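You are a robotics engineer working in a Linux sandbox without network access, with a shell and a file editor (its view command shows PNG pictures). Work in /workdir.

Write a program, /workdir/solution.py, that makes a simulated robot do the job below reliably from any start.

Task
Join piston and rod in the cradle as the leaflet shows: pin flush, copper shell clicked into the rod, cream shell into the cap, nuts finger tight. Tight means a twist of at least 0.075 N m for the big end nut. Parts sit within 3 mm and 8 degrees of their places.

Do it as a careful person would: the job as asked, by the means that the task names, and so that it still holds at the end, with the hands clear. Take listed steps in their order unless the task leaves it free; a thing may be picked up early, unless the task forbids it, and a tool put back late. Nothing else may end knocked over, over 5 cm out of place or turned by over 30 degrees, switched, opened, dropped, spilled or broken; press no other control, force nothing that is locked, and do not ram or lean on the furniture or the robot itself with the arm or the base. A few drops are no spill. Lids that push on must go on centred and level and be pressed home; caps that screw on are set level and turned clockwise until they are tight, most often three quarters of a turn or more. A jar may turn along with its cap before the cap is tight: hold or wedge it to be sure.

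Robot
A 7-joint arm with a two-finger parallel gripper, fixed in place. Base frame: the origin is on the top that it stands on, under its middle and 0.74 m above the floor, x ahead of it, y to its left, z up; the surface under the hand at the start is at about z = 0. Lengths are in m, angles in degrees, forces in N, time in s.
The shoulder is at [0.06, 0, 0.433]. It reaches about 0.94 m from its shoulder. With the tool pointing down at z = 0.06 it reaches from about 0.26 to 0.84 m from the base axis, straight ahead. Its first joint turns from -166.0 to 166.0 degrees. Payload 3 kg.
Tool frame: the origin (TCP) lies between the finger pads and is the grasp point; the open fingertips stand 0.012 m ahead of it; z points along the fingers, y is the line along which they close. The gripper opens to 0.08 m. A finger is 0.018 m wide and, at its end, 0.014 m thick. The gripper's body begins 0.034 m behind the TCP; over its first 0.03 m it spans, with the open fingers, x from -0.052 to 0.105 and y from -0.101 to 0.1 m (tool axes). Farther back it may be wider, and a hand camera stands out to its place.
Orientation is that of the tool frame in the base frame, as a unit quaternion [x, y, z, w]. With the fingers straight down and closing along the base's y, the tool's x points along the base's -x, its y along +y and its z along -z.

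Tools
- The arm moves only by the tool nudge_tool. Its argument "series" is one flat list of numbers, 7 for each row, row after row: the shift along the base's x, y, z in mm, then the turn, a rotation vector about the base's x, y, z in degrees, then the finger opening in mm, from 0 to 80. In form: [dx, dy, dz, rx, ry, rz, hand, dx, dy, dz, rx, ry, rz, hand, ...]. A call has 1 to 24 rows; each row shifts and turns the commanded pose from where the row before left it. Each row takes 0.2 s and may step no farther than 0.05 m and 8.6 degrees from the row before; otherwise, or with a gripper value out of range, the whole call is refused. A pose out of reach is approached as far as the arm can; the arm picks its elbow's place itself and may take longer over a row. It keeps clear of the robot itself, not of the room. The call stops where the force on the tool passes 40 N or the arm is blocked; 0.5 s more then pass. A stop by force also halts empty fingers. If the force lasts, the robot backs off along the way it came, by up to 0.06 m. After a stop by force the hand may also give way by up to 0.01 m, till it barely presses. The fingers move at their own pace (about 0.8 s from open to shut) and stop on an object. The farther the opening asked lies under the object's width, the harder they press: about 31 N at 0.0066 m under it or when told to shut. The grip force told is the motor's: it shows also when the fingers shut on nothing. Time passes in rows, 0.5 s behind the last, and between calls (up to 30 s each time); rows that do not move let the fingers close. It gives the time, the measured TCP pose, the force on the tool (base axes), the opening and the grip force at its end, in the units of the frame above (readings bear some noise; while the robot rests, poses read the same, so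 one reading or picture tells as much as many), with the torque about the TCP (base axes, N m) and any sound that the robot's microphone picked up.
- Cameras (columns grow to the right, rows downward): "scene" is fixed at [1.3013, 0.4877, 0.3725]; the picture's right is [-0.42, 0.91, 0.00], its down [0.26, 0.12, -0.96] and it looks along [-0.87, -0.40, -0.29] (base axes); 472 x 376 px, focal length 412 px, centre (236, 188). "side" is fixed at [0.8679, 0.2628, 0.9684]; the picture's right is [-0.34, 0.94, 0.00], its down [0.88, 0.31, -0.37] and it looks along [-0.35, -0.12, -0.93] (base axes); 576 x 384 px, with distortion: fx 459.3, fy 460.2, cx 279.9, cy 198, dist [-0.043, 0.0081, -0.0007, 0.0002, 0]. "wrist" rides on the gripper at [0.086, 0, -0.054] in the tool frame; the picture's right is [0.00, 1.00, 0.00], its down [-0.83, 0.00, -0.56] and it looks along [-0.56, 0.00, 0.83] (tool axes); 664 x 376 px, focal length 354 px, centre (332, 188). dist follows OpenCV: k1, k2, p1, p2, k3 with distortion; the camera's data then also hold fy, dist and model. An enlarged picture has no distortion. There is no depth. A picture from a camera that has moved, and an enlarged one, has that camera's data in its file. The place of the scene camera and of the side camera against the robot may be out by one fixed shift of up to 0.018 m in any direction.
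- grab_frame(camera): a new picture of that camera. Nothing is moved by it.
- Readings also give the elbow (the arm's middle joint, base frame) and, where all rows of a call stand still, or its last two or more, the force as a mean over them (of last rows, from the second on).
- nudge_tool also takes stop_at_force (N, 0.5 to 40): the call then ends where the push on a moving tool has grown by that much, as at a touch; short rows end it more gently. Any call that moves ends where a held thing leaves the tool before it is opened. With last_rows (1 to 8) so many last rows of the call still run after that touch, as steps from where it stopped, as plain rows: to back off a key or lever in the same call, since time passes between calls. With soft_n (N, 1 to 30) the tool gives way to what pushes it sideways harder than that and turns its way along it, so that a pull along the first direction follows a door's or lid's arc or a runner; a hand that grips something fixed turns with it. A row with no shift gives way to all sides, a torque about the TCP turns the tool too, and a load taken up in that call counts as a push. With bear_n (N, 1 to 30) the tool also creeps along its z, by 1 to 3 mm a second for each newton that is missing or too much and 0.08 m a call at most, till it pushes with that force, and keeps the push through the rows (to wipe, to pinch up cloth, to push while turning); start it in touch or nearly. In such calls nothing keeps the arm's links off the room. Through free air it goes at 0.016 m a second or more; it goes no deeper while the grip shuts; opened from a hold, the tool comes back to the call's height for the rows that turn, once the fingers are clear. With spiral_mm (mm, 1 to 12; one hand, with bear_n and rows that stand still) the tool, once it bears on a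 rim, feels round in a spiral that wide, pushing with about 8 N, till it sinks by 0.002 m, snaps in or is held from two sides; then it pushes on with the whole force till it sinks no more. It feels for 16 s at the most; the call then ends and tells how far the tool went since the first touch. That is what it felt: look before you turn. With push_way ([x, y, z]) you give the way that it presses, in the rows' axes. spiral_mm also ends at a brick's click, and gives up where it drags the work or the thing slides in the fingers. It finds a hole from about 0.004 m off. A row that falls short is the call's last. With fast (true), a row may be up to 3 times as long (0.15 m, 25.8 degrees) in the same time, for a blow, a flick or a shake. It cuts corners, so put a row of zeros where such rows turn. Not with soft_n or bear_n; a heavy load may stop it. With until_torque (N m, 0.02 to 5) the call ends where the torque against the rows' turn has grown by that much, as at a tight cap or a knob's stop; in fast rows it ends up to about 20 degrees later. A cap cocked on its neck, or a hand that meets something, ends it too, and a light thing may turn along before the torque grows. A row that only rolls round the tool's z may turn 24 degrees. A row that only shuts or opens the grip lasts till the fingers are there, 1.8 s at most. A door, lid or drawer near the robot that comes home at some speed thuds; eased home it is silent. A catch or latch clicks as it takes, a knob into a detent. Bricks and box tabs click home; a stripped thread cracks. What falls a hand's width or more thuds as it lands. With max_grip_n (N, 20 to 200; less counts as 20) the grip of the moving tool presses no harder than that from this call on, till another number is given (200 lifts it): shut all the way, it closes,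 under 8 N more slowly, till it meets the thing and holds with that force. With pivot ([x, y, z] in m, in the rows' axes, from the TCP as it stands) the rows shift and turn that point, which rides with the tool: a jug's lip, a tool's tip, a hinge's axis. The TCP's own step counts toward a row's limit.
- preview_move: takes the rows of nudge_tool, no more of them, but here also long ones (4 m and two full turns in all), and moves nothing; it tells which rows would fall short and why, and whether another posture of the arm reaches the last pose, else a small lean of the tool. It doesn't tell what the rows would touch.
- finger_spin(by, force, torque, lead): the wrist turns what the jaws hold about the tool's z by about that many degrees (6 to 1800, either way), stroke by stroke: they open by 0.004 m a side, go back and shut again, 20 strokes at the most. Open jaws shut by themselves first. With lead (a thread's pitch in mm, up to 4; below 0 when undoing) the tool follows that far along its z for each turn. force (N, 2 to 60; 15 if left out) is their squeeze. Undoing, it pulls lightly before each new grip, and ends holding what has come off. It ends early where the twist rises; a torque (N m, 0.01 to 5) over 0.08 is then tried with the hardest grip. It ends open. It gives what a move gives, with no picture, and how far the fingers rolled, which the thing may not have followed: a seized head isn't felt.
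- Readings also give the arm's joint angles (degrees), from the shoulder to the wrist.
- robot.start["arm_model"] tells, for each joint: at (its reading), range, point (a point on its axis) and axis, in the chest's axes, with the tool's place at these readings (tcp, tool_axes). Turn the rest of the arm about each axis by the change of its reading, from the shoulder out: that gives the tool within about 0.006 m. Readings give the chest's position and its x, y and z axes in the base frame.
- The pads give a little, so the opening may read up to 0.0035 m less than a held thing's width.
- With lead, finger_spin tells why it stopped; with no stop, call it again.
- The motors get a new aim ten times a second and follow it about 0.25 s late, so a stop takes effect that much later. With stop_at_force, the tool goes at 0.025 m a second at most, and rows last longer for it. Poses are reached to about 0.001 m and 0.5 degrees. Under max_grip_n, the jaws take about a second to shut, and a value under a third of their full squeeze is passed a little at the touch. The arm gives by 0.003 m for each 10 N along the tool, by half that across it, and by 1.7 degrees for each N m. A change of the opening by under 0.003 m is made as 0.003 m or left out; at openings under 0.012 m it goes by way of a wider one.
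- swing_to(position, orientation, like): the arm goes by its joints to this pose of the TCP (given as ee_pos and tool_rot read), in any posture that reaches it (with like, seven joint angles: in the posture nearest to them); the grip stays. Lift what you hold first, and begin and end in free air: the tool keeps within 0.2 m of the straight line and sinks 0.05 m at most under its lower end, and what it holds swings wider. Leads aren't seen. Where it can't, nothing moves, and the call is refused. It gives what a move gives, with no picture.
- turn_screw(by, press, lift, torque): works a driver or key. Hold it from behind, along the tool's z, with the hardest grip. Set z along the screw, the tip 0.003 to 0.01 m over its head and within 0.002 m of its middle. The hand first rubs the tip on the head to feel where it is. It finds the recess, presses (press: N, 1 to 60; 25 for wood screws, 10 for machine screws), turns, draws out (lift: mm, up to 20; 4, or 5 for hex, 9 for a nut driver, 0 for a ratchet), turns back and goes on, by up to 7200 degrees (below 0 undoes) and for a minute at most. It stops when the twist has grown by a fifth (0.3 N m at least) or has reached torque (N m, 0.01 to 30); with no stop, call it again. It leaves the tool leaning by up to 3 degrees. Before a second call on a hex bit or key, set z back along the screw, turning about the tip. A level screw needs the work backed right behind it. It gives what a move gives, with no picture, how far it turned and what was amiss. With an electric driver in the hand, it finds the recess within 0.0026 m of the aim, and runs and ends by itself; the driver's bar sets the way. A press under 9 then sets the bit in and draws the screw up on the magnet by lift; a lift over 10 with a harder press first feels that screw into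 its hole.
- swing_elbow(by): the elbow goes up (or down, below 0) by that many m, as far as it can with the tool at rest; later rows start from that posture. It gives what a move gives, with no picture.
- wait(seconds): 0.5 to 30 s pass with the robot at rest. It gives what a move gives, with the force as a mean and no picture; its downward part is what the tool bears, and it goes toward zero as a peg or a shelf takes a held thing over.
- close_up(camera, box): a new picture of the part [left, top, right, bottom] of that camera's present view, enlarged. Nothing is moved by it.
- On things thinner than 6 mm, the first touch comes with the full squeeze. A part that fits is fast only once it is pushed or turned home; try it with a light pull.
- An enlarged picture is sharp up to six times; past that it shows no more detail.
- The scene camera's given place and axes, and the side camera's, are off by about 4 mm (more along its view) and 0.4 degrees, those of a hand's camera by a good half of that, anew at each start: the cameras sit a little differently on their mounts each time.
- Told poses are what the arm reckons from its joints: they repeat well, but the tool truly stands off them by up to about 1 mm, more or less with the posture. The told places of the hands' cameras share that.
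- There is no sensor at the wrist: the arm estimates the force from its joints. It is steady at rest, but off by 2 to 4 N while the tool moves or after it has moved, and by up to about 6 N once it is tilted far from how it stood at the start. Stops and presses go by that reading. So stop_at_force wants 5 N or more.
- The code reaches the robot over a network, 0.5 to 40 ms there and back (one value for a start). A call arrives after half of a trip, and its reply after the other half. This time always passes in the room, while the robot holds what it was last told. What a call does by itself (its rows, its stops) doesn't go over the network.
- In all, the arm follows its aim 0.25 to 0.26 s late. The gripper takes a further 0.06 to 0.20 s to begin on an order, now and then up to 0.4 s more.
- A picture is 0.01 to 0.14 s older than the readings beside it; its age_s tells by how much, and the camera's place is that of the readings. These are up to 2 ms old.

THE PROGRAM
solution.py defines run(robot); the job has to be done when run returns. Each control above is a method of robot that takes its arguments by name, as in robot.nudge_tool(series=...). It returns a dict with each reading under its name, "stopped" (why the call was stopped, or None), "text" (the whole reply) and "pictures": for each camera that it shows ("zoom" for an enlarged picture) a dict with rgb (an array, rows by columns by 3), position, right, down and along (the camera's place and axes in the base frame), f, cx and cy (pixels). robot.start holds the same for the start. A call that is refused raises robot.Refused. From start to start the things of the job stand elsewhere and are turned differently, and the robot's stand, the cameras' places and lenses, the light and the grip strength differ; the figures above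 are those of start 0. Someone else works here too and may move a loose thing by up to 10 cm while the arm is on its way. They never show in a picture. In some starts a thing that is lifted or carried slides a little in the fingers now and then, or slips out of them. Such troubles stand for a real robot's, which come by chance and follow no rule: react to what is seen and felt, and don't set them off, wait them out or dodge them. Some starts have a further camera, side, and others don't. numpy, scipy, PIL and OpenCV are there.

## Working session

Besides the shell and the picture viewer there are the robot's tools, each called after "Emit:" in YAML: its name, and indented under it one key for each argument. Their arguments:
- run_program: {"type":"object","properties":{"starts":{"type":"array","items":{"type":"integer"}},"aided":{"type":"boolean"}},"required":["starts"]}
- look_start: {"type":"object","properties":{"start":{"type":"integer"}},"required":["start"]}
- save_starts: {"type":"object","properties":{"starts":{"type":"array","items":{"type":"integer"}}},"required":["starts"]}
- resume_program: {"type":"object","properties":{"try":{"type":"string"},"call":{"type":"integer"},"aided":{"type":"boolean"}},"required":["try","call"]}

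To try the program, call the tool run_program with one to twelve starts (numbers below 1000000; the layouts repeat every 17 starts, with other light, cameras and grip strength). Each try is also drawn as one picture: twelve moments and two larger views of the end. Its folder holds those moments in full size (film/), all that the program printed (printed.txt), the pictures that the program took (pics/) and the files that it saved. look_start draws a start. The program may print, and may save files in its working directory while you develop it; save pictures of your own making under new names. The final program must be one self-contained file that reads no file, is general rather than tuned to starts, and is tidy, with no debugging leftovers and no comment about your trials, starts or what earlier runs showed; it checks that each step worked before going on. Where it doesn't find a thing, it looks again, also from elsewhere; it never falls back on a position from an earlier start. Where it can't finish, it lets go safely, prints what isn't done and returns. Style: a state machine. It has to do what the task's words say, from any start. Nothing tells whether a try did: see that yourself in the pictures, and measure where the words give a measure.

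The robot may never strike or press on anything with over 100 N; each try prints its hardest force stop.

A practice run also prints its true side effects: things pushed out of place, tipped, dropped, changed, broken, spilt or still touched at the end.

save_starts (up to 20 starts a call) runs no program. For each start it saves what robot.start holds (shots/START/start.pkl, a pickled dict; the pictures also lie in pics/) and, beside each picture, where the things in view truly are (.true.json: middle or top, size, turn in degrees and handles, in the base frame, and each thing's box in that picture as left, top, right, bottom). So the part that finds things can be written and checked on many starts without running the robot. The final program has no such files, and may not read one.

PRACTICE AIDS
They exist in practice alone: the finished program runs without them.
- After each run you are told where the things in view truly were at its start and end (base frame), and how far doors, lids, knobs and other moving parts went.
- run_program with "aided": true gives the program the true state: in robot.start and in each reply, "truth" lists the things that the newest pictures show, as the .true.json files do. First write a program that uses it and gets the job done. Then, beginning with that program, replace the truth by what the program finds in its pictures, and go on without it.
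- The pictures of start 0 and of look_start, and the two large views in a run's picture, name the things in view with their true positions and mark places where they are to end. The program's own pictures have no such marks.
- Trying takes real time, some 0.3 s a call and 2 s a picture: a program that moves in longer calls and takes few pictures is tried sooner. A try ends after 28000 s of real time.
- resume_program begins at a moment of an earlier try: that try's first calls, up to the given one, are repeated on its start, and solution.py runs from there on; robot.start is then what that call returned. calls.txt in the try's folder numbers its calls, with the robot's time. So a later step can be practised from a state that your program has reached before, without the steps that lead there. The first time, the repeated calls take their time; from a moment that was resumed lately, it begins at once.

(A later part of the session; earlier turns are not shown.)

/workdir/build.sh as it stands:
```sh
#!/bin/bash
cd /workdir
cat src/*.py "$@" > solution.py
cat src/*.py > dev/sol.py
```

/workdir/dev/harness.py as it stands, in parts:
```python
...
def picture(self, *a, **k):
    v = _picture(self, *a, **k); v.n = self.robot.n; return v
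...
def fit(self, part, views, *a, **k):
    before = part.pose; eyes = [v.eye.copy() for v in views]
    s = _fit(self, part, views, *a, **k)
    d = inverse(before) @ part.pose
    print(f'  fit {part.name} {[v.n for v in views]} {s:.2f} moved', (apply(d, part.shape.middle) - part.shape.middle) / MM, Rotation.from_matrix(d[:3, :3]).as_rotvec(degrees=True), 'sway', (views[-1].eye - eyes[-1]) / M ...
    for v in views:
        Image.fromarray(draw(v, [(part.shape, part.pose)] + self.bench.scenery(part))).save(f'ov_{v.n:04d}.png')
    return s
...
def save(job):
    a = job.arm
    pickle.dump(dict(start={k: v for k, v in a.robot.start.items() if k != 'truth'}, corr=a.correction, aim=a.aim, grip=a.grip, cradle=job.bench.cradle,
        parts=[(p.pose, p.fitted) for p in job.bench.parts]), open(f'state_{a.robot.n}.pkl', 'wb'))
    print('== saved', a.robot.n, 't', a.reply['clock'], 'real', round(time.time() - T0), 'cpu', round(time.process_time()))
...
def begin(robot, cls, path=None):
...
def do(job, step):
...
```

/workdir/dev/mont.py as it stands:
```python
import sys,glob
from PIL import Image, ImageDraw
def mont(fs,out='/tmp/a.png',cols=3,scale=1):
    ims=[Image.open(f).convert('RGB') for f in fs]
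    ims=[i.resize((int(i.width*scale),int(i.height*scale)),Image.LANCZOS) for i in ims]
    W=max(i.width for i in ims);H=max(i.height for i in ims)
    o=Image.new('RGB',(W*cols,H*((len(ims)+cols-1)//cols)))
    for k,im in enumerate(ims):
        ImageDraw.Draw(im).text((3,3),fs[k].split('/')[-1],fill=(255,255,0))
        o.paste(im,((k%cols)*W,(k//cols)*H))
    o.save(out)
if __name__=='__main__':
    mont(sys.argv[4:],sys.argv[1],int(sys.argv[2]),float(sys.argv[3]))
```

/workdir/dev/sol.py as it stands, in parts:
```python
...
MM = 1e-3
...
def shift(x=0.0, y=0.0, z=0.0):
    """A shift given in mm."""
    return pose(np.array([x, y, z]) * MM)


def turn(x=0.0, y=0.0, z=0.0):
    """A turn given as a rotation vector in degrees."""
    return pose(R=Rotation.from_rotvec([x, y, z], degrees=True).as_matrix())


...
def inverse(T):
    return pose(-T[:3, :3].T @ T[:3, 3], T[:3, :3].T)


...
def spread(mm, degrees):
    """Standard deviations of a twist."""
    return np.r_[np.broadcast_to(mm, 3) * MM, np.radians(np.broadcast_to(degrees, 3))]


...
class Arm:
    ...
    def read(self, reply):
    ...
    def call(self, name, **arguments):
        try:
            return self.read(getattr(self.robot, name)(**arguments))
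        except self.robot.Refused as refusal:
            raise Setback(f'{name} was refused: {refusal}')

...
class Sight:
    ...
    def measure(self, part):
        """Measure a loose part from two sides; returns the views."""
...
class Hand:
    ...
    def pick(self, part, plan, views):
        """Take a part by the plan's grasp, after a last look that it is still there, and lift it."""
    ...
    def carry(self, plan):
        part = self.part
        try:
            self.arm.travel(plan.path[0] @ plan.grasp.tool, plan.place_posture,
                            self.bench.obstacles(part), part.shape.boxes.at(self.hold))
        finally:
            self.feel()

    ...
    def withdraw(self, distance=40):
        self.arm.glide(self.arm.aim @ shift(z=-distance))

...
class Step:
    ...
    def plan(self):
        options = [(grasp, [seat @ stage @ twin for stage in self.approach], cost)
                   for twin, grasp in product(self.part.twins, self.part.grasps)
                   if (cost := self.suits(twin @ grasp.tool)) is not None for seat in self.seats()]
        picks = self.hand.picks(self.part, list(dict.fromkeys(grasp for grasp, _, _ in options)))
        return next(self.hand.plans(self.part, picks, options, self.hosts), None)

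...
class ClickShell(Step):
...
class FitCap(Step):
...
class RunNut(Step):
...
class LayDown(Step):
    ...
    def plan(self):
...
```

```bash
cd /workdir
cat > dev/r3.py <<'E'
def run(robot):
    job = begin(robot, Dev, '013_start4/state_201.pkl')
    try:
        b = job.bench; job.arm.robot.n = 200; job.arm.aim = job.arm.pose; job.hand.withdraw()
        do(job, ClickShell(job, b.cream, b.cap, turn(y=180)))
        do(job, FitCap(job, b.cap, [b.rod]))
    except Exception:
        print(traceback.format_exc())
E
./build.sh dev/harness.py dev/r3.py
```

```text
(no output)
```

Emit:
resume_program:
  try: "013_start4"
  call: 200

```text
start 4: the program ran to its end; ended at 418 s after 103 calls; force stops 0; side effects: none; picture: runs/016_start4/film.png
truly, at the start (base frame, m): slipper piston middle [0.262, 0.134, 0.036], turned 45.0 degrees; forged rod middle [0.344, 0.068, 0.022], turned -52.0 degrees; bright piston pin middle [0.569, 0.449, 0.02], turned -42.0 degrees; big end cap middle [0.445, 0.419, 0.027], turned -160.0 degrees; copper rod shell middle [0.591, 0.276, 0.023], turned -63.0 degrees; cream cap shell middle [0.465, 0.108, 0.023], turned 58.0 degrees; big end nut middle [0.57, 0.155, 0.007], turned 156.0 degrees; big end nut middle [0.515, 0.418, 0.019], turned -18.0 degrees; piston cradle middle [0.414, 0.279, 0.089], turned 45.0 degrees; piston job board middle [0.428, 0.265, 0.012], turned 45.0 degrees
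truly, at the end (base frame, m): slipper piston middle [0.413, 0.279, 0.069], turned 45.0 degrees; forged rod middle [0.408, 0.284, 0.132], turned -135.0 degrees; bright piston pin middle [0.413, 0.279, 0.071], turned -45.0 degrees; big end cap middle [0.403, 0.29, 0.19], turned -135.0 degrees; copper rod shell middle [0.405, 0.287, 0.164], turned 45.0 degrees; cream cap shell middle [0.403, 0.29, 0.186], turned 45.0 degrees; big end nut middle [0.57, 0.155, 0.007], turned 156.0 degrees; big end nut middle [0.515, 0.418, 0.019], turned -18.0 degrees; piston cradle middle [0.414, 0.279, 0.089], turned 45.0 degrees; piston job board middle [0.428, 0.265, 0.012], turned 45.0 degrees; piston leaflet middle [0.227, 0.453, 0.133], turned 46.0 degrees
6 322.2  29.6] F [-2.0, 1.9, 0.1] T [-0.03, -0.25, -0.15] o80.1/0.0   
 #270 nudge_tool [ 14.9  -25.69  26.79   0.     0.     0.  ] g80  [636.6 296.   55.3] F [-1.6, 1.0, -0.1] T [0.06, -0.24, -0.14] o80.1/0.0   
== saved 270 t 368.8 real 99 cpu 12
  fit cap [274] 0.72 moved [-0.21  0.06 -0.02] [0.01 0.64 0.37] sway [-0.01 -0.    0.02]
  fit cap [274, 277] 0.72 moved [ 0.72 -0.6   0.26] [ 0.14 -0.26 -0.04] sway [ 0.11  0.01 -0.05]
plan FitCap cap -22.000000000000014 68.39071731720801 [ 70.  63. -38.  96.  21.  36.  90.] [ 43.  43.  -0.  90.  -4. 115.   4.]
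  fit cap [274, 277, 282] 0.71 moved [-0.38 -0.04 -0.2 ] [0.01 0.24 0.07] sway [0.1  0.45 0.31]
 #283 nudge_tool [0. 0. 0. 0. 0. 0.] g80  [612.8 337.2  66.6] F [-0.3, -0.4, 0.5] T [-0.19, -0.06, 0.26] o80.1/0.1   
 #284 nudge_tool [  3.    -5.13 -13.48   0.     0.     0.  ] g80  [615.5 331.9  53.9] F [-0.5, 0.4, 0.9] T [-0.08, -0.01, 0.16] o80.1/0.0   
 #285 nudge_tool [  5.27  -9.07 -25.96   0.     0.     0.  ] g80 {'stop_at_force': 7} [619.8 323.4  27.3] F [-0.7, 0.4, 1.9] T [-0.16, -0.05, 0.26] o80.1/0.0   
 #286 nudge_tool [0. 0. 0. 0. 0. 0.] g0  [620.8 322.7  27.5] F [-0.5, 0.1, 2.9] T [-0.21, 0.0, 0.24] o74.8/38.3   
 #287 nudge_tool [-2.16  3.28 41.38  0.05 -0.1   0.21] g0  [617.7 326.5  68.6] F [0.4, -0.6, -3.6] T [0.09, 0.04, 0.1] o74.8/38.0   
 #292 nudge_tool [  2.55  -2.39 -28.96   0.16   0.13  -0.12] g0  [404.6 295.3 219.6] F [-2.8, 1.7, -1.8] T [0.03, -0.36, 0.45] o74.8/38.0   
  fit cap [293] 0.63 moved [-0.32  0.1   0.04] [-0.03  1.59 -0.16] sway [ 0.13 -0.06  0.02]
 #294 nudge_tool [ 0.47  0.11 -1.38  1.12 -1.09  0.34] g0  [404.7 295.5 218.2] F [-3.5, 1.3, -1.7] T [0.29, -0.35, 0.44] o74.8/38.9   
 #295 nudge_tool [  2.59  -2.81 -32.17   0.     0.     0.  ] g0 {'stop_at_force': 6} [407.1 292.3 187.2] F [-3.1, 0.5, 0.7] T [0.34, -0.38, 0.38] o74.8/38.3  stopped in row 2: FORCE's line, as far along as the tool got 
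left 0.996121673212005
 #296 nudge_tool [0. 0. 0. 0. 0. 0.] g80  [407.1 292.3 187.2] F [-3.0, 0.8, 0.5] T [0.39, -0.35, 0.4] o80.1/0.0   
 #297 nudge_tool [24.8  27.14 15.76  0.    0.    0.  ] g80  [431.8 320.6 203.7] F [-3.3, 0.6, -0.3] T [0.01, -0.4, 0.28] o80.1/0.1   
 #298 nudge_tool [-0.05 -0.59 -0.8   0.25 -0.02  0.11] g80  [432.  319.4 202.6] F [-3.4, 1.1, -0.3] T [0.18, -0.28, 0.16] o80.1/0.0   
  fit cap [301, 303] 0.64 moved [ 0.35  0.61 -0.01] [-0.31  0.17  0.11] sway [ 0.36 -0.07  0.12]
cap [ 0.31  0.53 -0.01] [-0.31  0.17  0.11]
== saved 303 t 417.6 real 151 cpu 16
```

```bash
cd /workdir && cat runs/016_start4/printed.txt | cut -c1-220 | head -90; ls runs/016_start4/ | tr '\n' ' '
```

```text
 #201 nudge_tool [16.28 -0.08 36.54  0.    0.    0.  ] g80  [635.6 328.5  74.4] F [-0.6, 0.8, -0.6] T [-0.12, -0.19, -0.16] o80.1/0.0   
 #202 nudge_tool [ 0.18  0.72 -0.76  0.02 -0.    0.11] g80  [636.4 329.7  73.2] F [-0.4, 1.2, -0.6] T [-0.1, -0.13, -0.06] o80.1/0.1   
  fit cap [204] 0.75 moved [-0.33 -0.09 -0.33] [0.15 0.01 0.01] sway [ 0.03 -0.01 -0.03]
  fit cap [204, 207] 0.67 moved [-0.36  0.11 -0.52] [-0.12  0.02  0.06] sway [ 0.23  0.09 -0.15]
  fit cream shell [210] 0.84 moved [ 0.1  -0.05 -0.09] [ 0.15  0.46 -0.  ] sway [-0.01 -0.01  0.01]
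  fit cream shell [210, 213] 0.72 moved [ 0.29  0.47 -0.15] [ 0.06 -0.41 -0.01] sway [-0.   -0.36 -0.05]
plan ClickShell cream shell 1.4392467551626988 -0.0 [-22.  38.  25. 139. -75.  16. -76.] [ 27.  50.   3. 100.  -5.  31. -56.]
  fit cream shell [210, 213, 218] 0.84 moved [-0.1  -0.26  0.73] [ 1.5   0.03 -0.04] sway [-0.49  0.68  0.16]
 #219 nudge_tool [0. 0. 0. 0. 0. 0.] g30  [462.7 109.3  67. ] F [0.4, 1.0, -1.3] T [0.02, 0.1, 0.07] o29.7/0.1   
 #220 nudge_tool [  1.1   -0.99 -13.58   0.     0.     0.  ] g30  [463.5 108.2  52.8] F [-0.7, -0.1, 0.5] T [-0.11, 0.01, -0.16] o29.7/0.1   
 #221 nudge_tool [  0.6   -0.37 -27.99   0.     0.     0.  ] g30 {'stop_at_force': 7} [463.9 108.2  25.9] F [-0.4, 1.0, 0.1] T [-0.3, 0.15, -0.08] o29.7/0.1   
 #222 nudge_tool [0. 0. 0. 0. 0. 0.] g0  [463.8 108.1  25.9] F [-0.6, 0.7, 0.3] T [-0.29, 0.17, -0.09] o18.9/38.0   
 #223 nudge_tool [-0.83  0.35 42.57 -0.06  0.03  0.04] g0  [462.8 107.9  67.9] F [0.4, 0.8, -1.2] T [-0.16, -0.08, 0.04] o18.9/38.0   
 #228 nudge_tool [ -0.01   0.57 -18.42  -0.01   0.06   0.04] g0  [617.9 330.3  60.9] F [0.4, 0.1, -0.1] T [-0.19, 0.17, -0.08] o18.9/37.8   
  fit cream shell [229] 0.96 moved [-0.36 -0.82  0.4 ] [ 0.76 -0.   -0.18] sway [ 0.01 -0.15 -0.22]
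 #230 nudge_tool [ 0.36  0.86 -6.42 -0.76  0.    0.18] g0  [618.  330.9  54.7] F [0.6, 0.4, 0.3] T [-0.15, 0.04, 0.14] o18.9/38.1   
 #231 nudge_tool [  0.    0.  -17.5   0.    0.    0. ] g0 {'stop_at_force': 5} [617.4 330.9  37.2] F [-0.7, 0.7, 0.5] T [-0.16, -0.16, 0.12] o18.9/38.1   
left 0.27507049712988285
 #232 nudge_tool [0. 0. 0. 0. 0. 0.] g24  [617.4 331.   36.9] F [-0.8, 0.2, 0.4] T [-0.16, -0.15, 0.12] o24.0/0.1   
  fit cream shell [233] 0.98 moved [ 0.15  0.31 -1.11] [0.92 0.12 0.13] sway [ 0.02 -0.33 -0.29]
lies [-0.04 -0.01  1.47]
 #234 nudge_tool [-0.35 -1.43 11.33  0.77 -0.07 -0.22] g24  [616.6 329.9  48.4] F [0.0, -0.1, -0.9] T [-0.04, 0.03, 0.11] o24.0/0.0   
 #235 nudge_tool [0. 0. 0. 0. 0. 0.] g0  [616.8 330.   48.4] F [0.2, 0.3, -0.2] T [0.02, 0.16, 0.07] o0.0/29.6   
 #236 nudge_tool [  0.   0. -18.   0.   0.   0.] g0 {'stop_at_force': 5} [617.2 330.2  39.5] F [0.1, 0.6, 0.5] T [-0.28, 0.07, -0.05] o0.0/29.6  stopped in row 7: FORCE's line, as far along as the tool got 
press [-0.05  0.6   9.05] [-0.1  0.3  0.7] 
 #237 nudge_tool [-0.01  0.05 -2.    0.    0.    0.  ] g0  [617.5 330.3  39.3] F [-1.1, -0.5, 4.0] T [-0.26, 0.04, -0.03] o0.0/29.3   
press [0.25 0.7  8.85] [-1.3 -0.8  4.2] 
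 #238 nudge_tool [-0.19 -0.12 -2.    0.    0.    0.  ] g0  [617.5 330.1  39.1] F [-1.6, -0.8, 7.7] T [-0.22, -0.02, 0.01] o0.0/29.5   
press [0.25 0.5  8.65] [-1.8 -1.1  7.9] 
 #239 nudge_tool [-0.27 -0.17 -2.    0.    0.    0.  ] g0  [617.7 330.1  39. ] F [-2.2, -1.0, 9.8] T [-0.2, 0.0, 0.01] o0.0/29.3   
press [0.45 0.5  8.55] [-2.4 -1.3 10. ] 
 #240 nudge_tool [-0.36 -0.2  -2.    0.    0.    0.  ] g0  [618.  330.1  38.8] F [-1.9, -0.7, 13.2] T [-0.25, 0.01, -0.01] o0.0/29.7   
press [0.75 0.5  8.35] [-2.1 -1.  13.4] 
 #241 nudge_tool [-0.31 -0.15 -2.    0.    0.    0.  ] g0  [618.3 330.2  38.6] F [-3.8, -1.8, 17.7] T [-0.26, 0.03, 0.03] o0.0/30.0   
press [1.05 0.6  8.15] [-4.  -2.1 17.9] 
 #242 nudge_tool [-0.6  -0.32 -2.    0.    0.    0.  ] g0  [617.6 330.1  37.9] F [-5.0, -2.5, 20.2] T [-0.04, 0.12, 0.01] o0.0/29.7   ['heard: snap']
press [0.35 0.5  7.45] [-5.2 -2.8 20.4] heard: snap
 #243 nudge_tool [ 1.75  0.9  51.95  0.    0.    0.  ] g0  [616.6 329.7  79.8] F [-0.8, 0.2, -0.5] T [-0.21, -0.09, 0.0] o0.0/29.2   
 #244 nudge_tool [0. 0. 0. 0. 0. 0.] g60  [616.8 329.7  79.3] F [0.8, -0.1, -0.9] T [-0.19, 0.1, 0.06] o60.1/0.1   
  fit cream shell [246, 248] 0.98 moved [-0.1  -0.03  0.04] [-0.04 -0.08 -0.34] sway [ 0.16  0.07 -0.38]
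shell [-0.11 -0.02  0.04] [-0.04 -0.08 -0.34]
== saved 248 t 332.0 real 58 cpu 6
  fit cap [250] 0.72 moved [-0.29  0.18 -0.11] [-0.06 -0.24  0.09] sway [ 0.03  0.02 -0.01]
  fit cap [250, 252] 0.77 moved [ 0.23 -0.31 -0.14] [-0.04  0.18  0.16] sway [-0.05 -0.25  0.  ]
plan LayDown cap -32.0 48.00000000000001 [  24.   74.    3.   51.   11.   85. -158.] [17. 59.  2. 86. 54. 61. 40.]
  fit cap [250, 252, 256] 0.74 moved [-0.01  0.05  0.02] [-0.04 -0.04 -0.02] sway [ 0.    0.23 -0.2 ]
 #257 nudge_tool [0. 0. 0. 0. 0. 0.] g80  [642.2 329.2  73.4] F [-1.2, 1.2, 0.7] T [-0.09, -0.31, 0.1] o80.1/0.1   
 #258 nudge_tool [ -7.21  -0.31 -11.65   0.     0.     0.  ] g80  [634.9 329.5  61.5] F [-0.4, 1.2, 0.5] T [0.01, -0.3, -0.05] o80.1/0.2   
 #259 nudge_tool [-14.84   0.08 -23.75   0.     0.     0.  ] g80 {'stop_at_force': 7} [620.4 329.7  37.2] F [-1.4, 0.5, -0.1] T [0.23, -0.14, 0.04] o80.1/0.0   
 #260 nudge_tool [0. 0. 0. 0. 0. 0.] g0  [620.5 329.8  37.2] F [-1.4, 0.0, 0.7] T [0.21, -0.12, -0.03] o74.8/38.4   
 #261 nudge_tool [ 6.8   0.39 39.71  0.19  0.05  0.14] g0  [626.7 329.3  76.4] F [0.2, 1.8, -3.1] T [-0.11, -0.02, 0.13] o74.8/37.6   
 #262 nudge_tool [ 0.16  0.46  0.98 -0.08 -0.11  0.14] g0  [627.8 330.   78. ] F [-1.4, 1.0, -1.7] T [0.05, -0.16, -0.06] o74.8/37.8   
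 #267 nudge_tool [ -0.29   0.45 -31.64   0.01  -0.12   0.21] g0  [622. 322.  38.] F [-1.6, 1.3, -0.4] T [-0.07, -0.19, -0.14] o74.8/37.9   
 #268 nudge_tool [ 0.   0.  -8.3  0.   0.   0. ] g0 {'stop_at_force': 5} [622.3 322.7  29.5] F [-2.0, 1.0, -0.3] T [-0.11, -0.41, -0.2] o74.8/38.4   
left 0.7628902750804062
 #269 nudge_tool [0. 0. 0. 0. 0. 0.] g80  [621.6 322.2  29.6] F [-2.0, 1.9, 0.1] T [-0.03, -0.25, -0.15] o80.1/0.0   
 #270 nudge_tool [ 14.9  -25.69  26.79   0.     0.     0.  ] g80  [636.6 296.   55.3] F [-1.6, 1.0, -0.1] T [0.06, -0.24, -0.14] o80.1/0.0   
== saved 270 t 368.8 real 99 cpu 12
  fit cap [274] 0.72 moved [-0.21  0.06 -0.02] [0.01 0.64 0.37] sway [-0.01 -0.    0.02]
  fit cap [274, 277] 0.72 moved [ 0.72 -0.6   0.26] [ 0.14 -0.26 -0.04] sway [ 0.11  0.01 -0.05]
plan FitCap cap -22.000000000000014 68.39071731720801 [ 70.  63. -38.  96.  21.  36.  90.] [ 43.  43.  -0.  90.  -4. 115.   4.]
  fit cap [274, 277, 282] 0.71 moved [-0.38 -0.04 -0.2 ] [0.01 0.24 0.07] sway [0.1  0.45 0.31]
 #283 nudge_tool [0. 0. 0. 0. 0. 0.] g80  [612.8 337.2  66.6] F [-0.3, -0.4, 0.5] T [-0.19, -0.06, 0.26] o80.1/0.1   
 #284 nudge_tool [  3.    -5.13 -13.48   0.     0.     0.  ] g80  [615.5 331.9  53.9] F [-0.5, 0.4, 0.9] T [-0.08, -0.01, 0.16] o80.1/0.0   
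 #285 nudge_tool [  5.27  -9.07 -25.96   0.     0.     0.  ] g80 {'stop_at_force': 7} [619.8 323.4  27.3] F [-0.7, 0.4, 1.9] T [-0.16, -0.05, 0.26] o80.1/0.0   
 #286 nudge_tool [0. 0. 0. 0. 0. 0.] g0  [620.8 322.7  27.5] F [-0.5, 0.1, 2.9] T [-0.21, 0.0, 0.24] o74.8/38.3   
 #287 nudge_tool [-2.16  3.28 41.38  0.05 -0.1   0.21] g0  [617.7 326.5  68.6] F [0.4, -0.6, -3.6] T [0.09, 0.04, 0.1] o74.8/38.0   
 #292 nudge_tool [  2.55  -2.39 -28.96   0.16   0.13  -0.12] g0  [404.6 295.3 219.6] F [-2.8, 1.7, -1.8] T [0.03, -0.36, 0.45] o74.8/38.0   
  fit cap [293] 0.63 moved [-0.32  0.1   0.04] [-0.03  1.59 -0.16] sway [ 0.13 -0.06  0.02]
 #294 nudge_tool [ 0.47  0.11 -1.38  1.12 -1.09  0.34] g0  [404.7 295.5 218.2] F [-3.5, 1.3, -1.7] T [0.29, -0.35, 0.44] o74.8/38.9   
 #295 nudge_tool [  2.59  -2.81 -32.17   0.     0.     0.  ] g0 {'stop_at_force': 6} [407.1 292.3 187.2] F [-3.1, 0.5, 0.7] T [0.34, -0.38, 0.38] o74.8/38.3  stopped in row 2: FORCE's line, as far along as the tool got 
left 0.996121673212005
 #296 nudge_tool [0. 0. 0. 0. 0. 0.] g80  [407.1 292.3 187.2] F [-3.0, 0.8, 0.5] T [0.39, -0.35, 0.4] o80.1/0.0   
 #297 nudge_tool [24.8  27.14 15.76  0.    0.    0.  ] g80  [431.8 320.6 203.7] F [-3.3, 0.6, -0.3] T [0.01, -0.4, 0.28] o80.1/0.1   
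 #298 nudge_tool [-0.05 -0.59 -0.8   0.25 -0.02  0.11] g80  [432.  319.4 202.6] F [-3.4, 1.1, -0.3] T [0.18, -0.28, 0.16] o80.1/0.0   
  fit cap [301, 303] 0.64 moved [ 0.35  0.61 -0.01] [-0.31  0.17  0.11] sway [ 0.36 -0.07  0.12]
cap [ 0.31  0.53 -0.01] [-0.31  0.17  0.11]
== saved 303 t 417.6 real 151 cpu 16
calls.txt film film.png ov_0204.png ov_0207.png ov_0210.png ov_0213.png ov_0218.png ov_0229.png ov_0233.png ov_0246.png ov_0248.png ov_0250.png ov_0252.png ov_0256.png ov_0274.png ov_0277.png ov_0282.png ov_0293.png ov_0301.png ov_0303.png pics printed.txt solution.py state_248.pkl state_270.pkl state_303.pkl 
```

```bash
cd /workdir && cat > dev/r3.py <<'E'
def run(robot):
    job = begin(robot, Dev, '016_start4/state_303.pkl')
    try:
        b = job.bench; arm = job.arm
        step = RunNut(job, b.nuts[0], 1)
        views = job.sight.measure(step.part); plan = step.plan()
        job.hand.pick(step.part, plan, views); job.hand.carry(plan); step.fit(plan)
        save(job)
        seat = plan.path[-1]
        def where(): print('tool above seat', (inverse(seat @ plan.grasp.tool) @ arm.pose)[:3, 3] / MM, Rotation.from_matrix((inverse(seat @ plan.grasp.tool) @ arm.pose)[:3, :3]).as_rotvec(degrees=True))
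        def see():
            v = arm.picture(seat[:3, 3], 0.025); job.sight.fit(step.part, [v], spread([.5,.5,3], [1,1,15]), hosts=step.hosts); print('nut', (inverse(seat) @ step.part.pose)[:3, 3] / MM)
        where(); see()
        for k in range(3):
            r = arm.call('finger_spin', by=360, lead=1.25, torque=0.15); print(r['text']); where()
            step.part.pose = step.part.pose @ shift(z=-1.25); see()
    except Exception:
        print(traceback.format_exc())
E
./build.sh dev/harness.py dev/r3.py
```

```text
(no output)
```

Emit:
resume_program:
  try: "016_start4"
  call: 303

```text
start 4: the program ran to its end; ended at 441 s after 3 calls; force stops 2, the hardest at 44 N; side effects: wr cradle was pushed out of place; wr rod is still touched; picture: runs/017_start4/film.png
truly, at the start (base frame, m): slipper piston middle [0.262, 0.134, 0.036], turned 45.0 degrees; forged rod middle [0.344, 0.068, 0.022], turned -52.0 degrees; bright piston pin middle [0.569, 0.449, 0.02], turned -42.0 degrees; big end cap middle [0.445, 0.419, 0.027], turned -160.0 degrees; copper rod shell middle [0.591, 0.276, 0.023], turned -63.0 degrees; cream cap shell middle [0.465, 0.108, 0.023], turned 58.0 degrees; big end nut middle [0.57, 0.155, 0.007], turned 156.0 degrees; big end nut middle [0.515, 0.418, 0.019], turned -18.0 degrees; piston cradle middle [0.414, 0.279, 0.089], turned 45.0 degrees; piston job board middle [0.428, 0.265, 0.012], turned 45.0 degrees
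truly, at the end (base frame, m): slipper piston middle [0.449, 0.486, 0.05], turned 122.0 degrees; forged rod middle [0.486, 0.455, 0.09], turned -57.0 degrees; bright piston pin middle [0.457, 0.474, 0.036], turned 111.0 degrees; big end cap middle [0.456, 0.113, 0.032], turned -32.0 degrees; copper rod shell middle [0.506, 0.438, 0.111], turned 123.0 degrees; cream cap shell middle [0.461, 0.111, 0.024], turned 58.0 degrees; big end nut middle [0.57, 0.155, 0.007], turned 156.0 degrees; big end nut middle [0.515, 0.418, 0.019], turned -18.0 degrees; piston cradle middle [0.335, 0.358, 0.089], turned 83.0 degrees; piston job board middle [0.428, 0.265, 0.012], turned 45.0 degrees; piston leaflet middle [0.122, 0.531, 0.133], turned 58.0 degrees
 #306 swing_to   [511.8 426.3 136.4] F [-0.3, 1.3, -1.4] T [-0.23, 0.27, 0.06] o32.8/0.1 [45, 39, -1, 110, 0, 32, -97] the force on the tool passed its limit at 44 N (the readings are from after the stop); the commanded pose is now the measured one ['stopped: the force on the tool passed its limit at 44 N (the readings are from after the stop); the commanded pose is now the measured one']
Traceback (most recent call last):
  File "solution.py", line 1566, in run
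    views = job.sight.measure(step.part); plan = step.plan()
  File "solution.py", line 997, in measure
    views = [self.look_at(part)]
             ~~~~~~~~~~~~^^^^^^
  File "solution.py", line 986, in look_at
    return self.look(part.middle, part.shape.radius * 1.1 + 0.012, ways, costs, earlier)
           ~~~~~~~~~^^^^^^^^^^^^^^^^^^^^^^^^^^^^^^^^^^^^^^^^^^^^^^^^^^^^^^^^^^^^^^^^^^^^
  File "solution.py", line 975, in look
    self.arm.travel_to_best(tools, costs, self.bench.obstacles())
    ~~~~~~~~~~~~~~~~~~~~~~~^^^^^^^^^^^^^^^^^^^^^^^^^^^^^^^^^^^^^^
  File "solution.py", line 740, in travel_to_best
    self.travel(targets[short[k]], q[k], obstacles)
    ~~~~~~~~~~~^^^^^^^^^^^^^^^^^^^^^^^^^^^^^^^^^^^^
  File "solution.py", line 728, in travel
    self.swing(target, goal)
    ~~~~~~~~~~^^^^^^^^^^^^^^
  File "solution.py", line 699, in swing
    raise Setback(f'the arm was held up: {self.reply["stopped"]}')
<run_path>.Setback: the arm was held up: the force on the tool passed its limit at 44 N (the readings are from after the stop); the commanded pose is now the measured one
```

```bash
cd /workdir && cat runs/017_start4/printed.txt | cut -c1-420 | head -90; ls runs/017_start4/ | tr '\n' ' '; python3 dev/mont.py /tmp/m.png 3 0.8 runs/017_start4/ov_*.png
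```

```text
 #306 swing_to   [511.8 426.3 136.4] F [-0.3, 1.3, -1.4] T [-0.23, 0.27, 0.06] o32.8/0.1 [45, 39, -1, 110, 0, 32, -97] the force on the tool passed its limit at 44 N (the readings are from after the stop); the commanded pose is now the measured one ['stopped: the force on the tool passed its limit at 44 N (the readings are from after the stop); the commanded pose is now the measured one']
Traceback (most recent call last):
  File "solution.py", line 1566, in run
    views = job.sight.measure(step.part); plan = step.plan()
  File "solution.py", line 997, in measure
    views = [self.look_at(part)]
             ~~~~~~~~~~~~^^^^^^
  File "solution.py", line 986, in look_at
    return self.look(part.middle, part.shape.radius * 1.1 + 0.012, ways, costs, earlier)
           ~~~~~~~~~^^^^^^^^^^^^^^^^^^^^^^^^^^^^^^^^^^^^^^^^^^^^^^^^^^^^^^^^^^^^^^^^^^^^
  File "solution.py", line 975, in look
    self.arm.travel_to_best(tools, costs, self.bench.obstacles())
    ~~~~~~~~~~~~~~~~~~~~~~~^^^^^^^^^^^^^^^^^^^^^^^^^^^^^^^^^^^^^^
  File "solution.py", line 740, in travel_to_best
    self.travel(targets[short[k]], q[k], obstacles)
    ~~~~~~~~~~~^^^^^^^^^^^^^^^^^^^^^^^^^^^^^^^^^^^^
  File "solution.py", line 728, in travel
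    self.swing(target, goal)
    ~~~~~~~~~~^^^^^^^^^^^^^^
  File "solution.py", line 699, in swing
    raise Setback(f'the arm was held up: {self.reply["stopped"]}')
<run_path>.Setback: the arm was held up: the force on the tool passed its limit at 44 N (the readings are from after the stop); the commanded pose is now the measured one

calls.txt film film.png pics printed.txt solution.py Traceback (most recent call last):
  File "/workdir/dev/mont.py", line 13, in <module>
    mont(sys.argv[4:],sys.argv[1],int(sys.argv[2]),float(sys.argv[3]))
    ~~~~^^^^^^^^^^^^^^^^^^^^^^^^^^^^^^^^^^^^^^^^^^^^^^^^^^^^^^^^^^^^^^
  File "/workdir/dev/mont.py", line 4, in mont
    ims=[Image.open(f).convert('RGB') for f in fs]
         ~~~~~~~~~~^^^
    fp = builtins.open(filename, "rb")
FileNotFoundError: [Errno 2] No such file or directory: 'runs/017_start4/ov_*.png'
```

View /tmp/m.png

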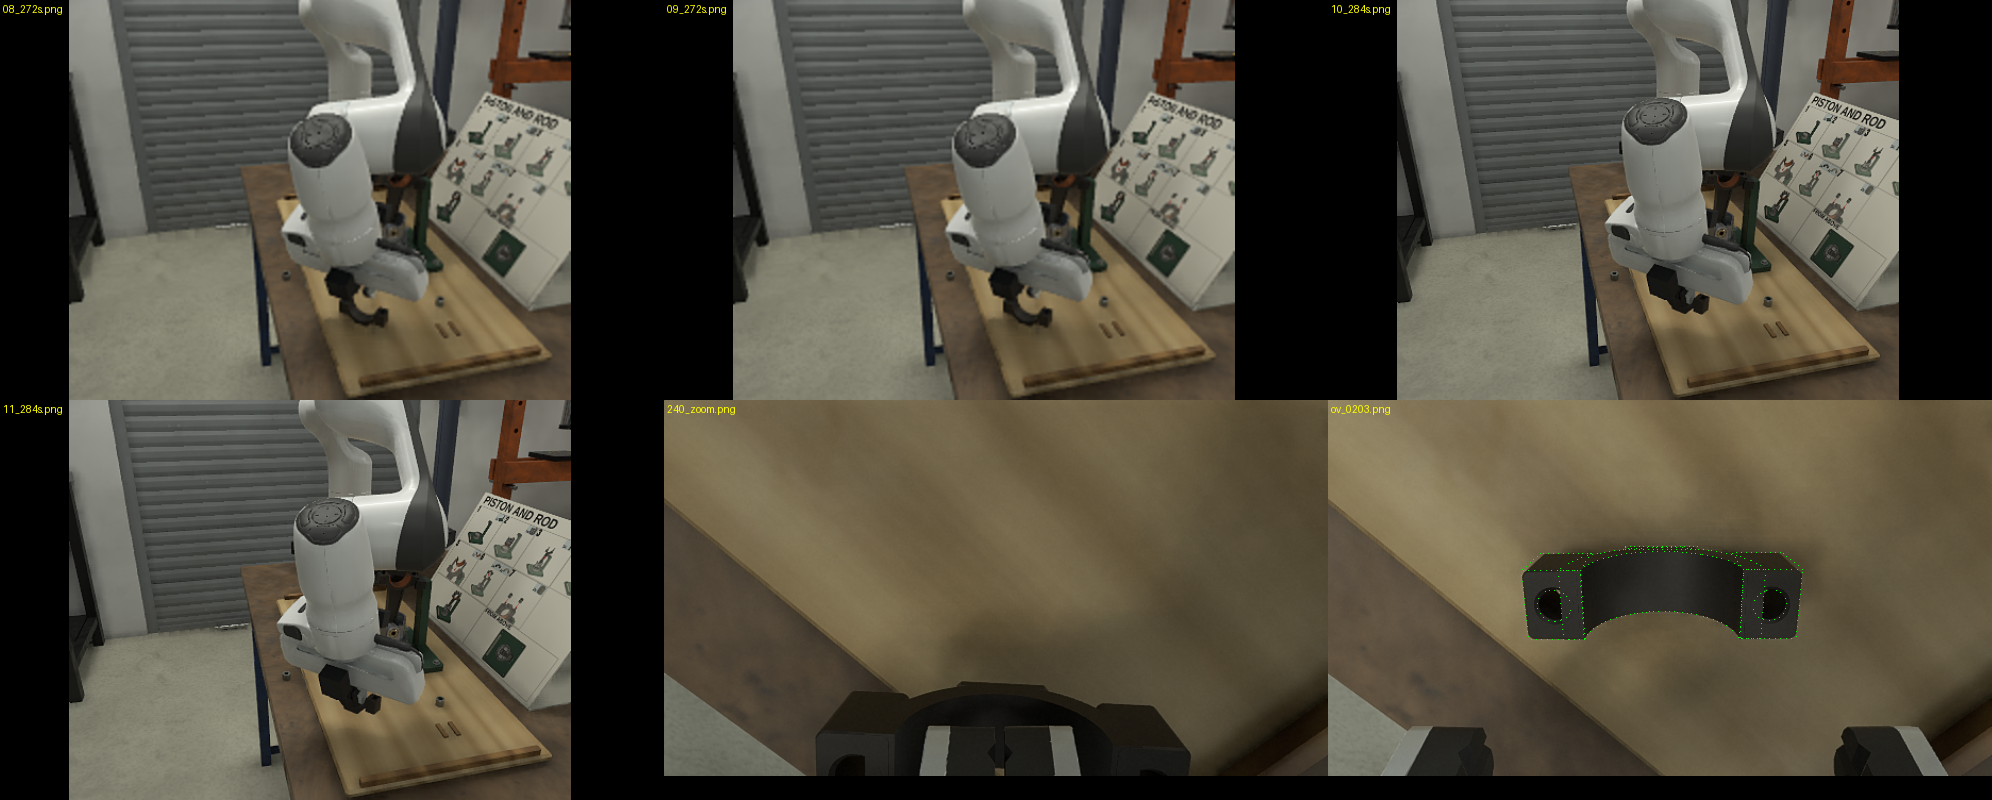

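View /workdir/runs/017_start4/film.png

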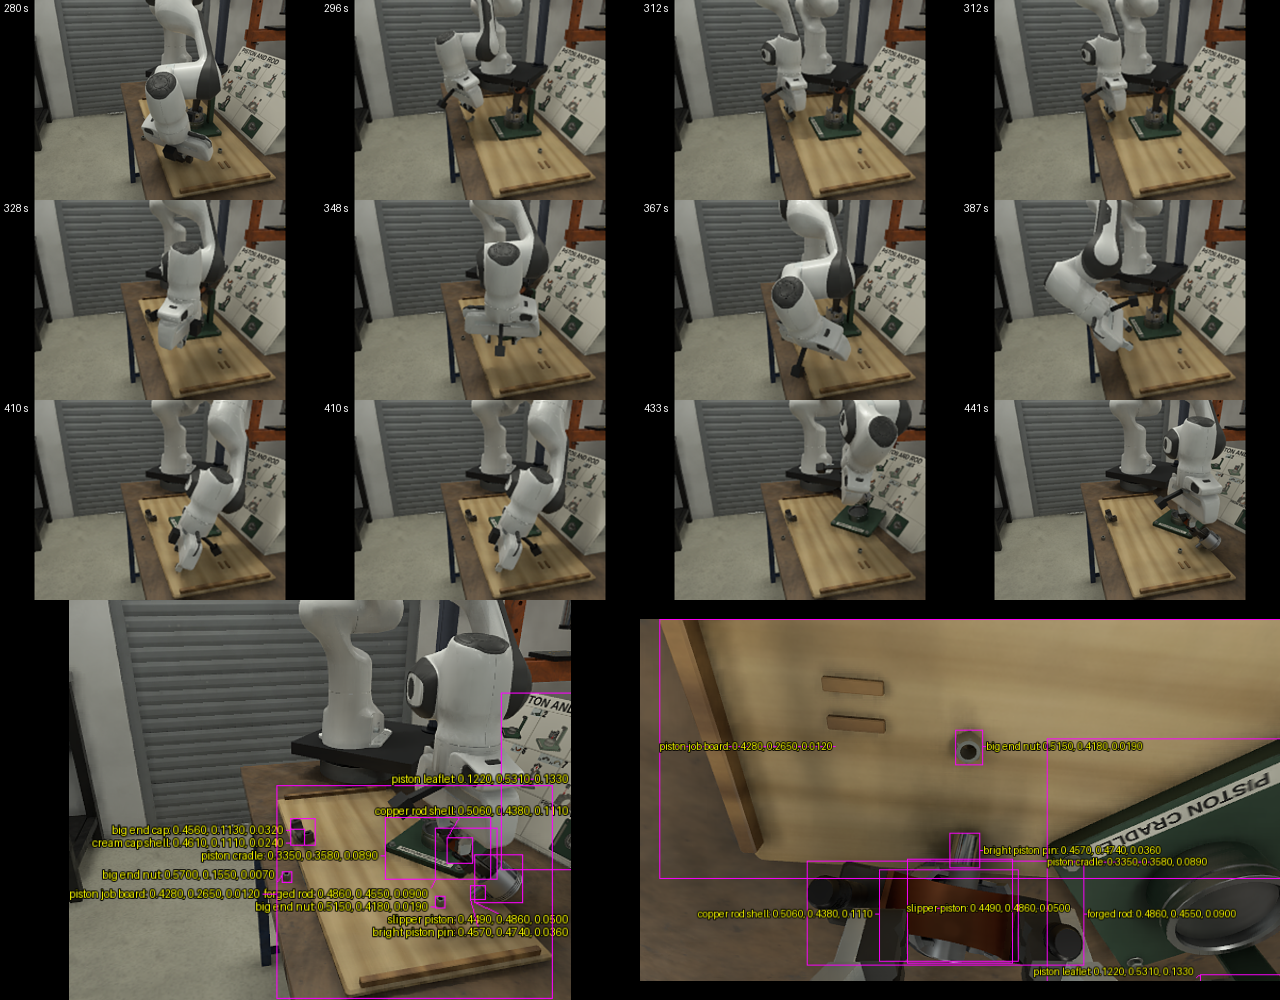

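```bash
cd /workdir && paste <(sed -n 186,306p runs/017_start4/calls.txt) <(sed -n 186,306p runs/016_start4/calls.txt) | awk '{d=$2-$6; if (d-p>0.25||p-d>0.25) print $0, d; p=d}'
```

```text
201 281.9 s nudge_tool	201 275.9 s nudge_tool 6
202 283.2 s nudge_tool	202 276.6 s nudge_tool 6.6
203 285.0 s swing_to	203 277.9 s swing_to 7.1
205 289.1 s swing_to	205 281.4 s swing_to 7.7
206 292.4 s swing_to	206 284.2 s swing_to 8.2
211 300.1 s swing_to	211 291.4 s swing_to 8.7
212 303.4 s swing_to	212 294.1 s swing_to 9.3
214 305.4 s swing_to	214 295.7 s swing_to 9.7
215 307.9 s swing_to	215 297.6 s swing_to 10.3
216 310.3 s swing_to	216 299.4 s swing_to 10.9
217 311.8 s swing_to	217 300.4 s swing_to 11.4
219 318.0 s nudge_tool	219 302.2 s nudge_tool 15.8
221 320.1 s nudge_tool	221 305.9 s nudge_tool 14.2
226 326.8 s swing_to	226 311.7 s swing_to 15.1
227 328.3 s swing_to	227 312.5 s swing_to 15.8
236 336.8 s nudge_tool	236 320.5 s nudge_tool 16.3
257 366.3 s nudge_tool	257 350.3 s nudge_tool 16
269 384.6 s nudge_tool	269 367.9 s nudge_tool 16.7
295 422.5 s nudge_tool	295 406.5 s nudge_tool 16
296 428.1 s nudge_tool	296 407.4 s nudge_tool 20.7
300 433.6 s swing_to	300 414.9 s swing_to 18.7
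304 437.7 s swing_to	 437.7
305 439.6 s swing_to	 439.6
306 440.8 s swing_to	 440.8
```

```bash
cd /workdir
sed -i "s|^    job = begin(robot, Dev, '016_start4/state_303.pkl')|    if abs(robot.start['clock'] - 417.5) > 1.5: return print('bad replay', robot.start['clock'])\n&|" dev/r3.py; ./build.sh dev/harness.py dev/r3.py
```

```text
(no output)
```

Emit:
resume_program:
  try: "016_start4"
  call: 301

```text
start 4: the program ran to its end; ended at 434 s after 0 calls; force stops 1, the hardest at 40 N; side effects: wr cradle was pushed out of place; wr rod is still touched; wr pin does not stay where it was left; picture: runs/018_start4/film.png
truly, at the start (base frame, m): slipper piston middle [0.262, 0.134, 0.036], turned 45.0 degrees; forged rod middle [0.344, 0.068, 0.022], turned -52.0 degrees; bright piston pin middle [0.569, 0.449, 0.02], turned -42.0 degrees; big end cap middle [0.445, 0.419, 0.027], turned -160.0 degrees; copper rod shell middle [0.591, 0.276, 0.023], turned -63.0 degrees; cream cap shell middle [0.465, 0.108, 0.023], turned 58.0 degrees; big end nut middle [0.57, 0.155, 0.007], turned 156.0 degrees; big end nut middle [0.515, 0.418, 0.019], turned -18.0 degrees; piston cradle middle [0.414, 0.279, 0.089], turned 45.0 degrees; piston job board middle [0.428, 0.265, 0.012], turned 45.0 degrees
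truly, at the end (base frame, m): slipper piston middle [0.348, 0.352, 0.141], turned 86.0 degrees; forged rod middle [0.395, 0.331, 0.178], turned -94.0 degrees; big end cap middle [0.456, 0.113, 0.032], turned -32.0 degrees; copper rod shell middle [0.421, 0.321, 0.196], turned 86.0 degrees; cream cap shell middle [0.461, 0.111, 0.024], turned 58.0 degrees; big end nut middle [0.57, 0.155, 0.007], turned 156.0 degrees; big end nut middle [0.515, 0.418, 0.019], turned -18.0 degrees; piston job board middle [0.428, 0.265, 0.012], turned 45.0 degrees; piston cradle middle [0.335, 0.358, 0.089], turned 83.0 degrees; piston leaflet middle [0.123, 0.53, 0.133], turned 58.0 degrees
bad replay 433.7
```

```bash
cd /workdir && python3 - <<'E'
s=open('dev/r3.py').read()
s=s.replace("""    if abs(robot.start['clock'] - 417.5) > 1.5: return print('bad replay', robot.start['clock'])
    job = begin(robot, Dev, '016_start4/state_303.pkl')""","""    if abs(robot.start['clock'] - 217) > 1.5: return print('bad replay', robot.start['clock'])
    job = begin(robot, Dev, '012_start4/state_161.pkl')""")
s=s.replace("""        step = RunNut""","""        do(job, ClickShell(job, b.cream, b.cap, turn(y=180)))
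        do(job, FitCap(job, b.cap, [b.rod]))
        step = RunNut""")
open('dev/r3.py','w').write(s)
E
./build.sh dev/harness.py dev/r3.py
```

```text
(no output)
```

Emit:
resume_program:
  try: "012_start4"
  call: 161

```text
start 4: the program ran to its end; ended at 525 s after 170 calls; force stops 0; side effects: none; picture: runs/019_start4/film.png
truly, at the start (base frame, m): slipper piston middle [0.262, 0.134, 0.036], turned 45.0 degrees; forged rod middle [0.344, 0.068, 0.022], turned -52.0 degrees; bright piston pin middle [0.569, 0.449, 0.02], turned -42.0 degrees; big end cap middle [0.445, 0.419, 0.027], turned -160.0 degrees; copper rod shell middle [0.591, 0.276, 0.023], turned -63.0 degrees; cream cap shell middle [0.465, 0.108, 0.023], turned 58.0 degrees; big end nut middle [0.57, 0.155, 0.007], turned 156.0 degrees; big end nut middle [0.515, 0.418, 0.019], turned -18.0 degrees; piston cradle middle [0.414, 0.279, 0.089], turned 45.0 degrees; piston job board middle [0.428, 0.265, 0.012], turned 45.0 degrees
truly, at the end (base frame, m): slipper piston middle [0.414, 0.279, 0.069], turned 44.0 degrees; forged rod middle [0.408, 0.284, 0.132], turned -136.0 degrees; bright piston pin middle [0.413, 0.279, 0.071], turned -46.0 degrees; big end cap middle [0.403, 0.29, 0.19], turned -136.0 degrees; copper rod shell middle [0.405, 0.287, 0.164], turned 44.0 degrees; cream cap shell middle [0.403, 0.29, 0.186], turned 43.0 degrees; big end nut middle [0.57, 0.155, 0.007], turned 156.0 degrees; big end nut middle [0.381, 0.312, 0.202], turned 15.0 degrees; piston cradle middle [0.414, 0.279, 0.089], turned 45.0 degrees; piston job board middle [0.428, 0.265, 0.012], turned 45.0 degrees; piston leaflet middle [0.227, 0.453, 0.133],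 turned 46.0 degrees
] [-0.06 -0.17  0.01]
  fit first nut [325] 0.85 moved [-0.13 -0.03  0.68] [-0.23 -0.16 -0.54] sway [-0.15 -0.11  0.13]
nut [-0.2   0.52  7.97]
 #326 finger_spin  {'by': 360, 'lead': 1.25, 'torque': 0.15} [379.2 313.  218.2] F [-0.1, -1.1, -0.7] T [0.06, 0.19, 0.07] o21.3/0.1   ['fingers rolled: 360.0', 'strokes: 3']
clock: 470.6
ee_pos: [0.3792, 0.313, 0.2182]
tool_rot: [0.135, 0.989, -0.038, 0.047]
force: [-0.1, -1.1, -0.7]
mean force: [-0.08, -1.05, -0.6]
wrist_torque: [0.06, 0.19, 0.07]
opening: 0.0213
grasp_force: 0.1
joint angles: [49.8, 7.1, -4.6, 147.1, -14.2, 26.8, 73.6]
elbow: [0.143, 0.088, 0.736]
chest position: [0.0, 0.0001, 0.4331]
chest axes: [[1.0, 0.0, 0.0], [0.0, 1.0, 0.0], [0.0, 0.0, 1.0]]
fingers rolled: 360.0
strokes: 3
tool above seat [-0.45  0.2  -6.46] [  -0.26   -0.05 -179.75]
  fit first nut [327] 0.88 moved [-0.04 -0.31 -0.75] [ 0.22 -0.48  0.35] sway [0.13 0.36 0.01]
nut [-0.24  0.2   5.97]
 #328 finger_spin  {'by': 360, 'lead': 1.25, 'torque': 0.15} [379.6 312.7 216.9] F [-0.1, 0.7, 0.3] T [-0.13, -0.03, 0.1] o21.3/0.0   ['fingers rolled: 360.0', 'strokes: 3']
clock: 496.6
ee_pos: [0.3796, 0.3127, 0.2169]
tool_rot: [0.14, 0.988, -0.036, 0.047]
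force: [-0.1, 0.7, 0.3]
mean force: [-0.12, 0.8, 0.3]
wrist_torque: [-0.13, -0.03, 0.1]
opening: 0.0213
grasp_force: 0.0
joint angles: [41.7, 7.3, 2.9, 147.2, -16.1, 26.4, 75.2]
elbow: [0.148, 0.084, 0.7362]
chest position: [0.0, 0.0001, 0.4331]
chest axes: [[1.0, 0.0, 0.0], [0.0, 1.0, 0.0], [0.0, 0.0, 1.0]]
fingers rolled: 360.0
strokes: 3
tool above seat [-0.11  0.3  -5.11] [  -0.18    0.26 -179.16]
  fit first nut [329] 0.85 moved [-0.02 -0.2  -0.1 ] [ 0.12 -0.27  0.03] sway [0.06 0.03 0.1 ]
nut [-0.25 -0.    4.62]
 #330 finger_spin  {'by': 360, 'lead': 1.25, 'torque': 0.15} [380.1 312.7 216.4] F [0.3, 0.7, -0.4] T [-0.13, 0.03, -0.13] o21.3/0.0   ['fingers rolled: 360.0', 'strokes: 3']
clock: 524.9
ee_pos: [0.3801, 0.3127, 0.2164]
tool_rot: [0.14, 0.989, -0.034, 0.045]
force: [0.3, 0.7, -0.4]
mean force: [0.26, 0.67, -0.34]
wrist_torque: [-0.13, 0.03, -0.13]
opening: 0.0213
grasp_force: 0.0
joint angles: [37.2, 7.4, 7.2, 147.1, -16.7, 26.4, 75.6]
elbow: [0.1509, 0.082, 0.7362]
chest position: [0.0, 0.0001, 0.4331]
chest axes: [[1.0, 0.0, 0.0], [0.0, 1.0, 0.0], [0.0, 0.0, 1.0]]
fingers rolled: 360.0
strokes: 3
tool above seat [ 0.32  0.14 -4.57] [   0.23    0.58 -179.17]
  fit first nut [331] 0.84 moved [0.04 0.31 0.14] [-0.1   0.   -0.32] sway [-0.1 -0.1 -0. ]
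nut [-0.2   0.31  3.51]
```

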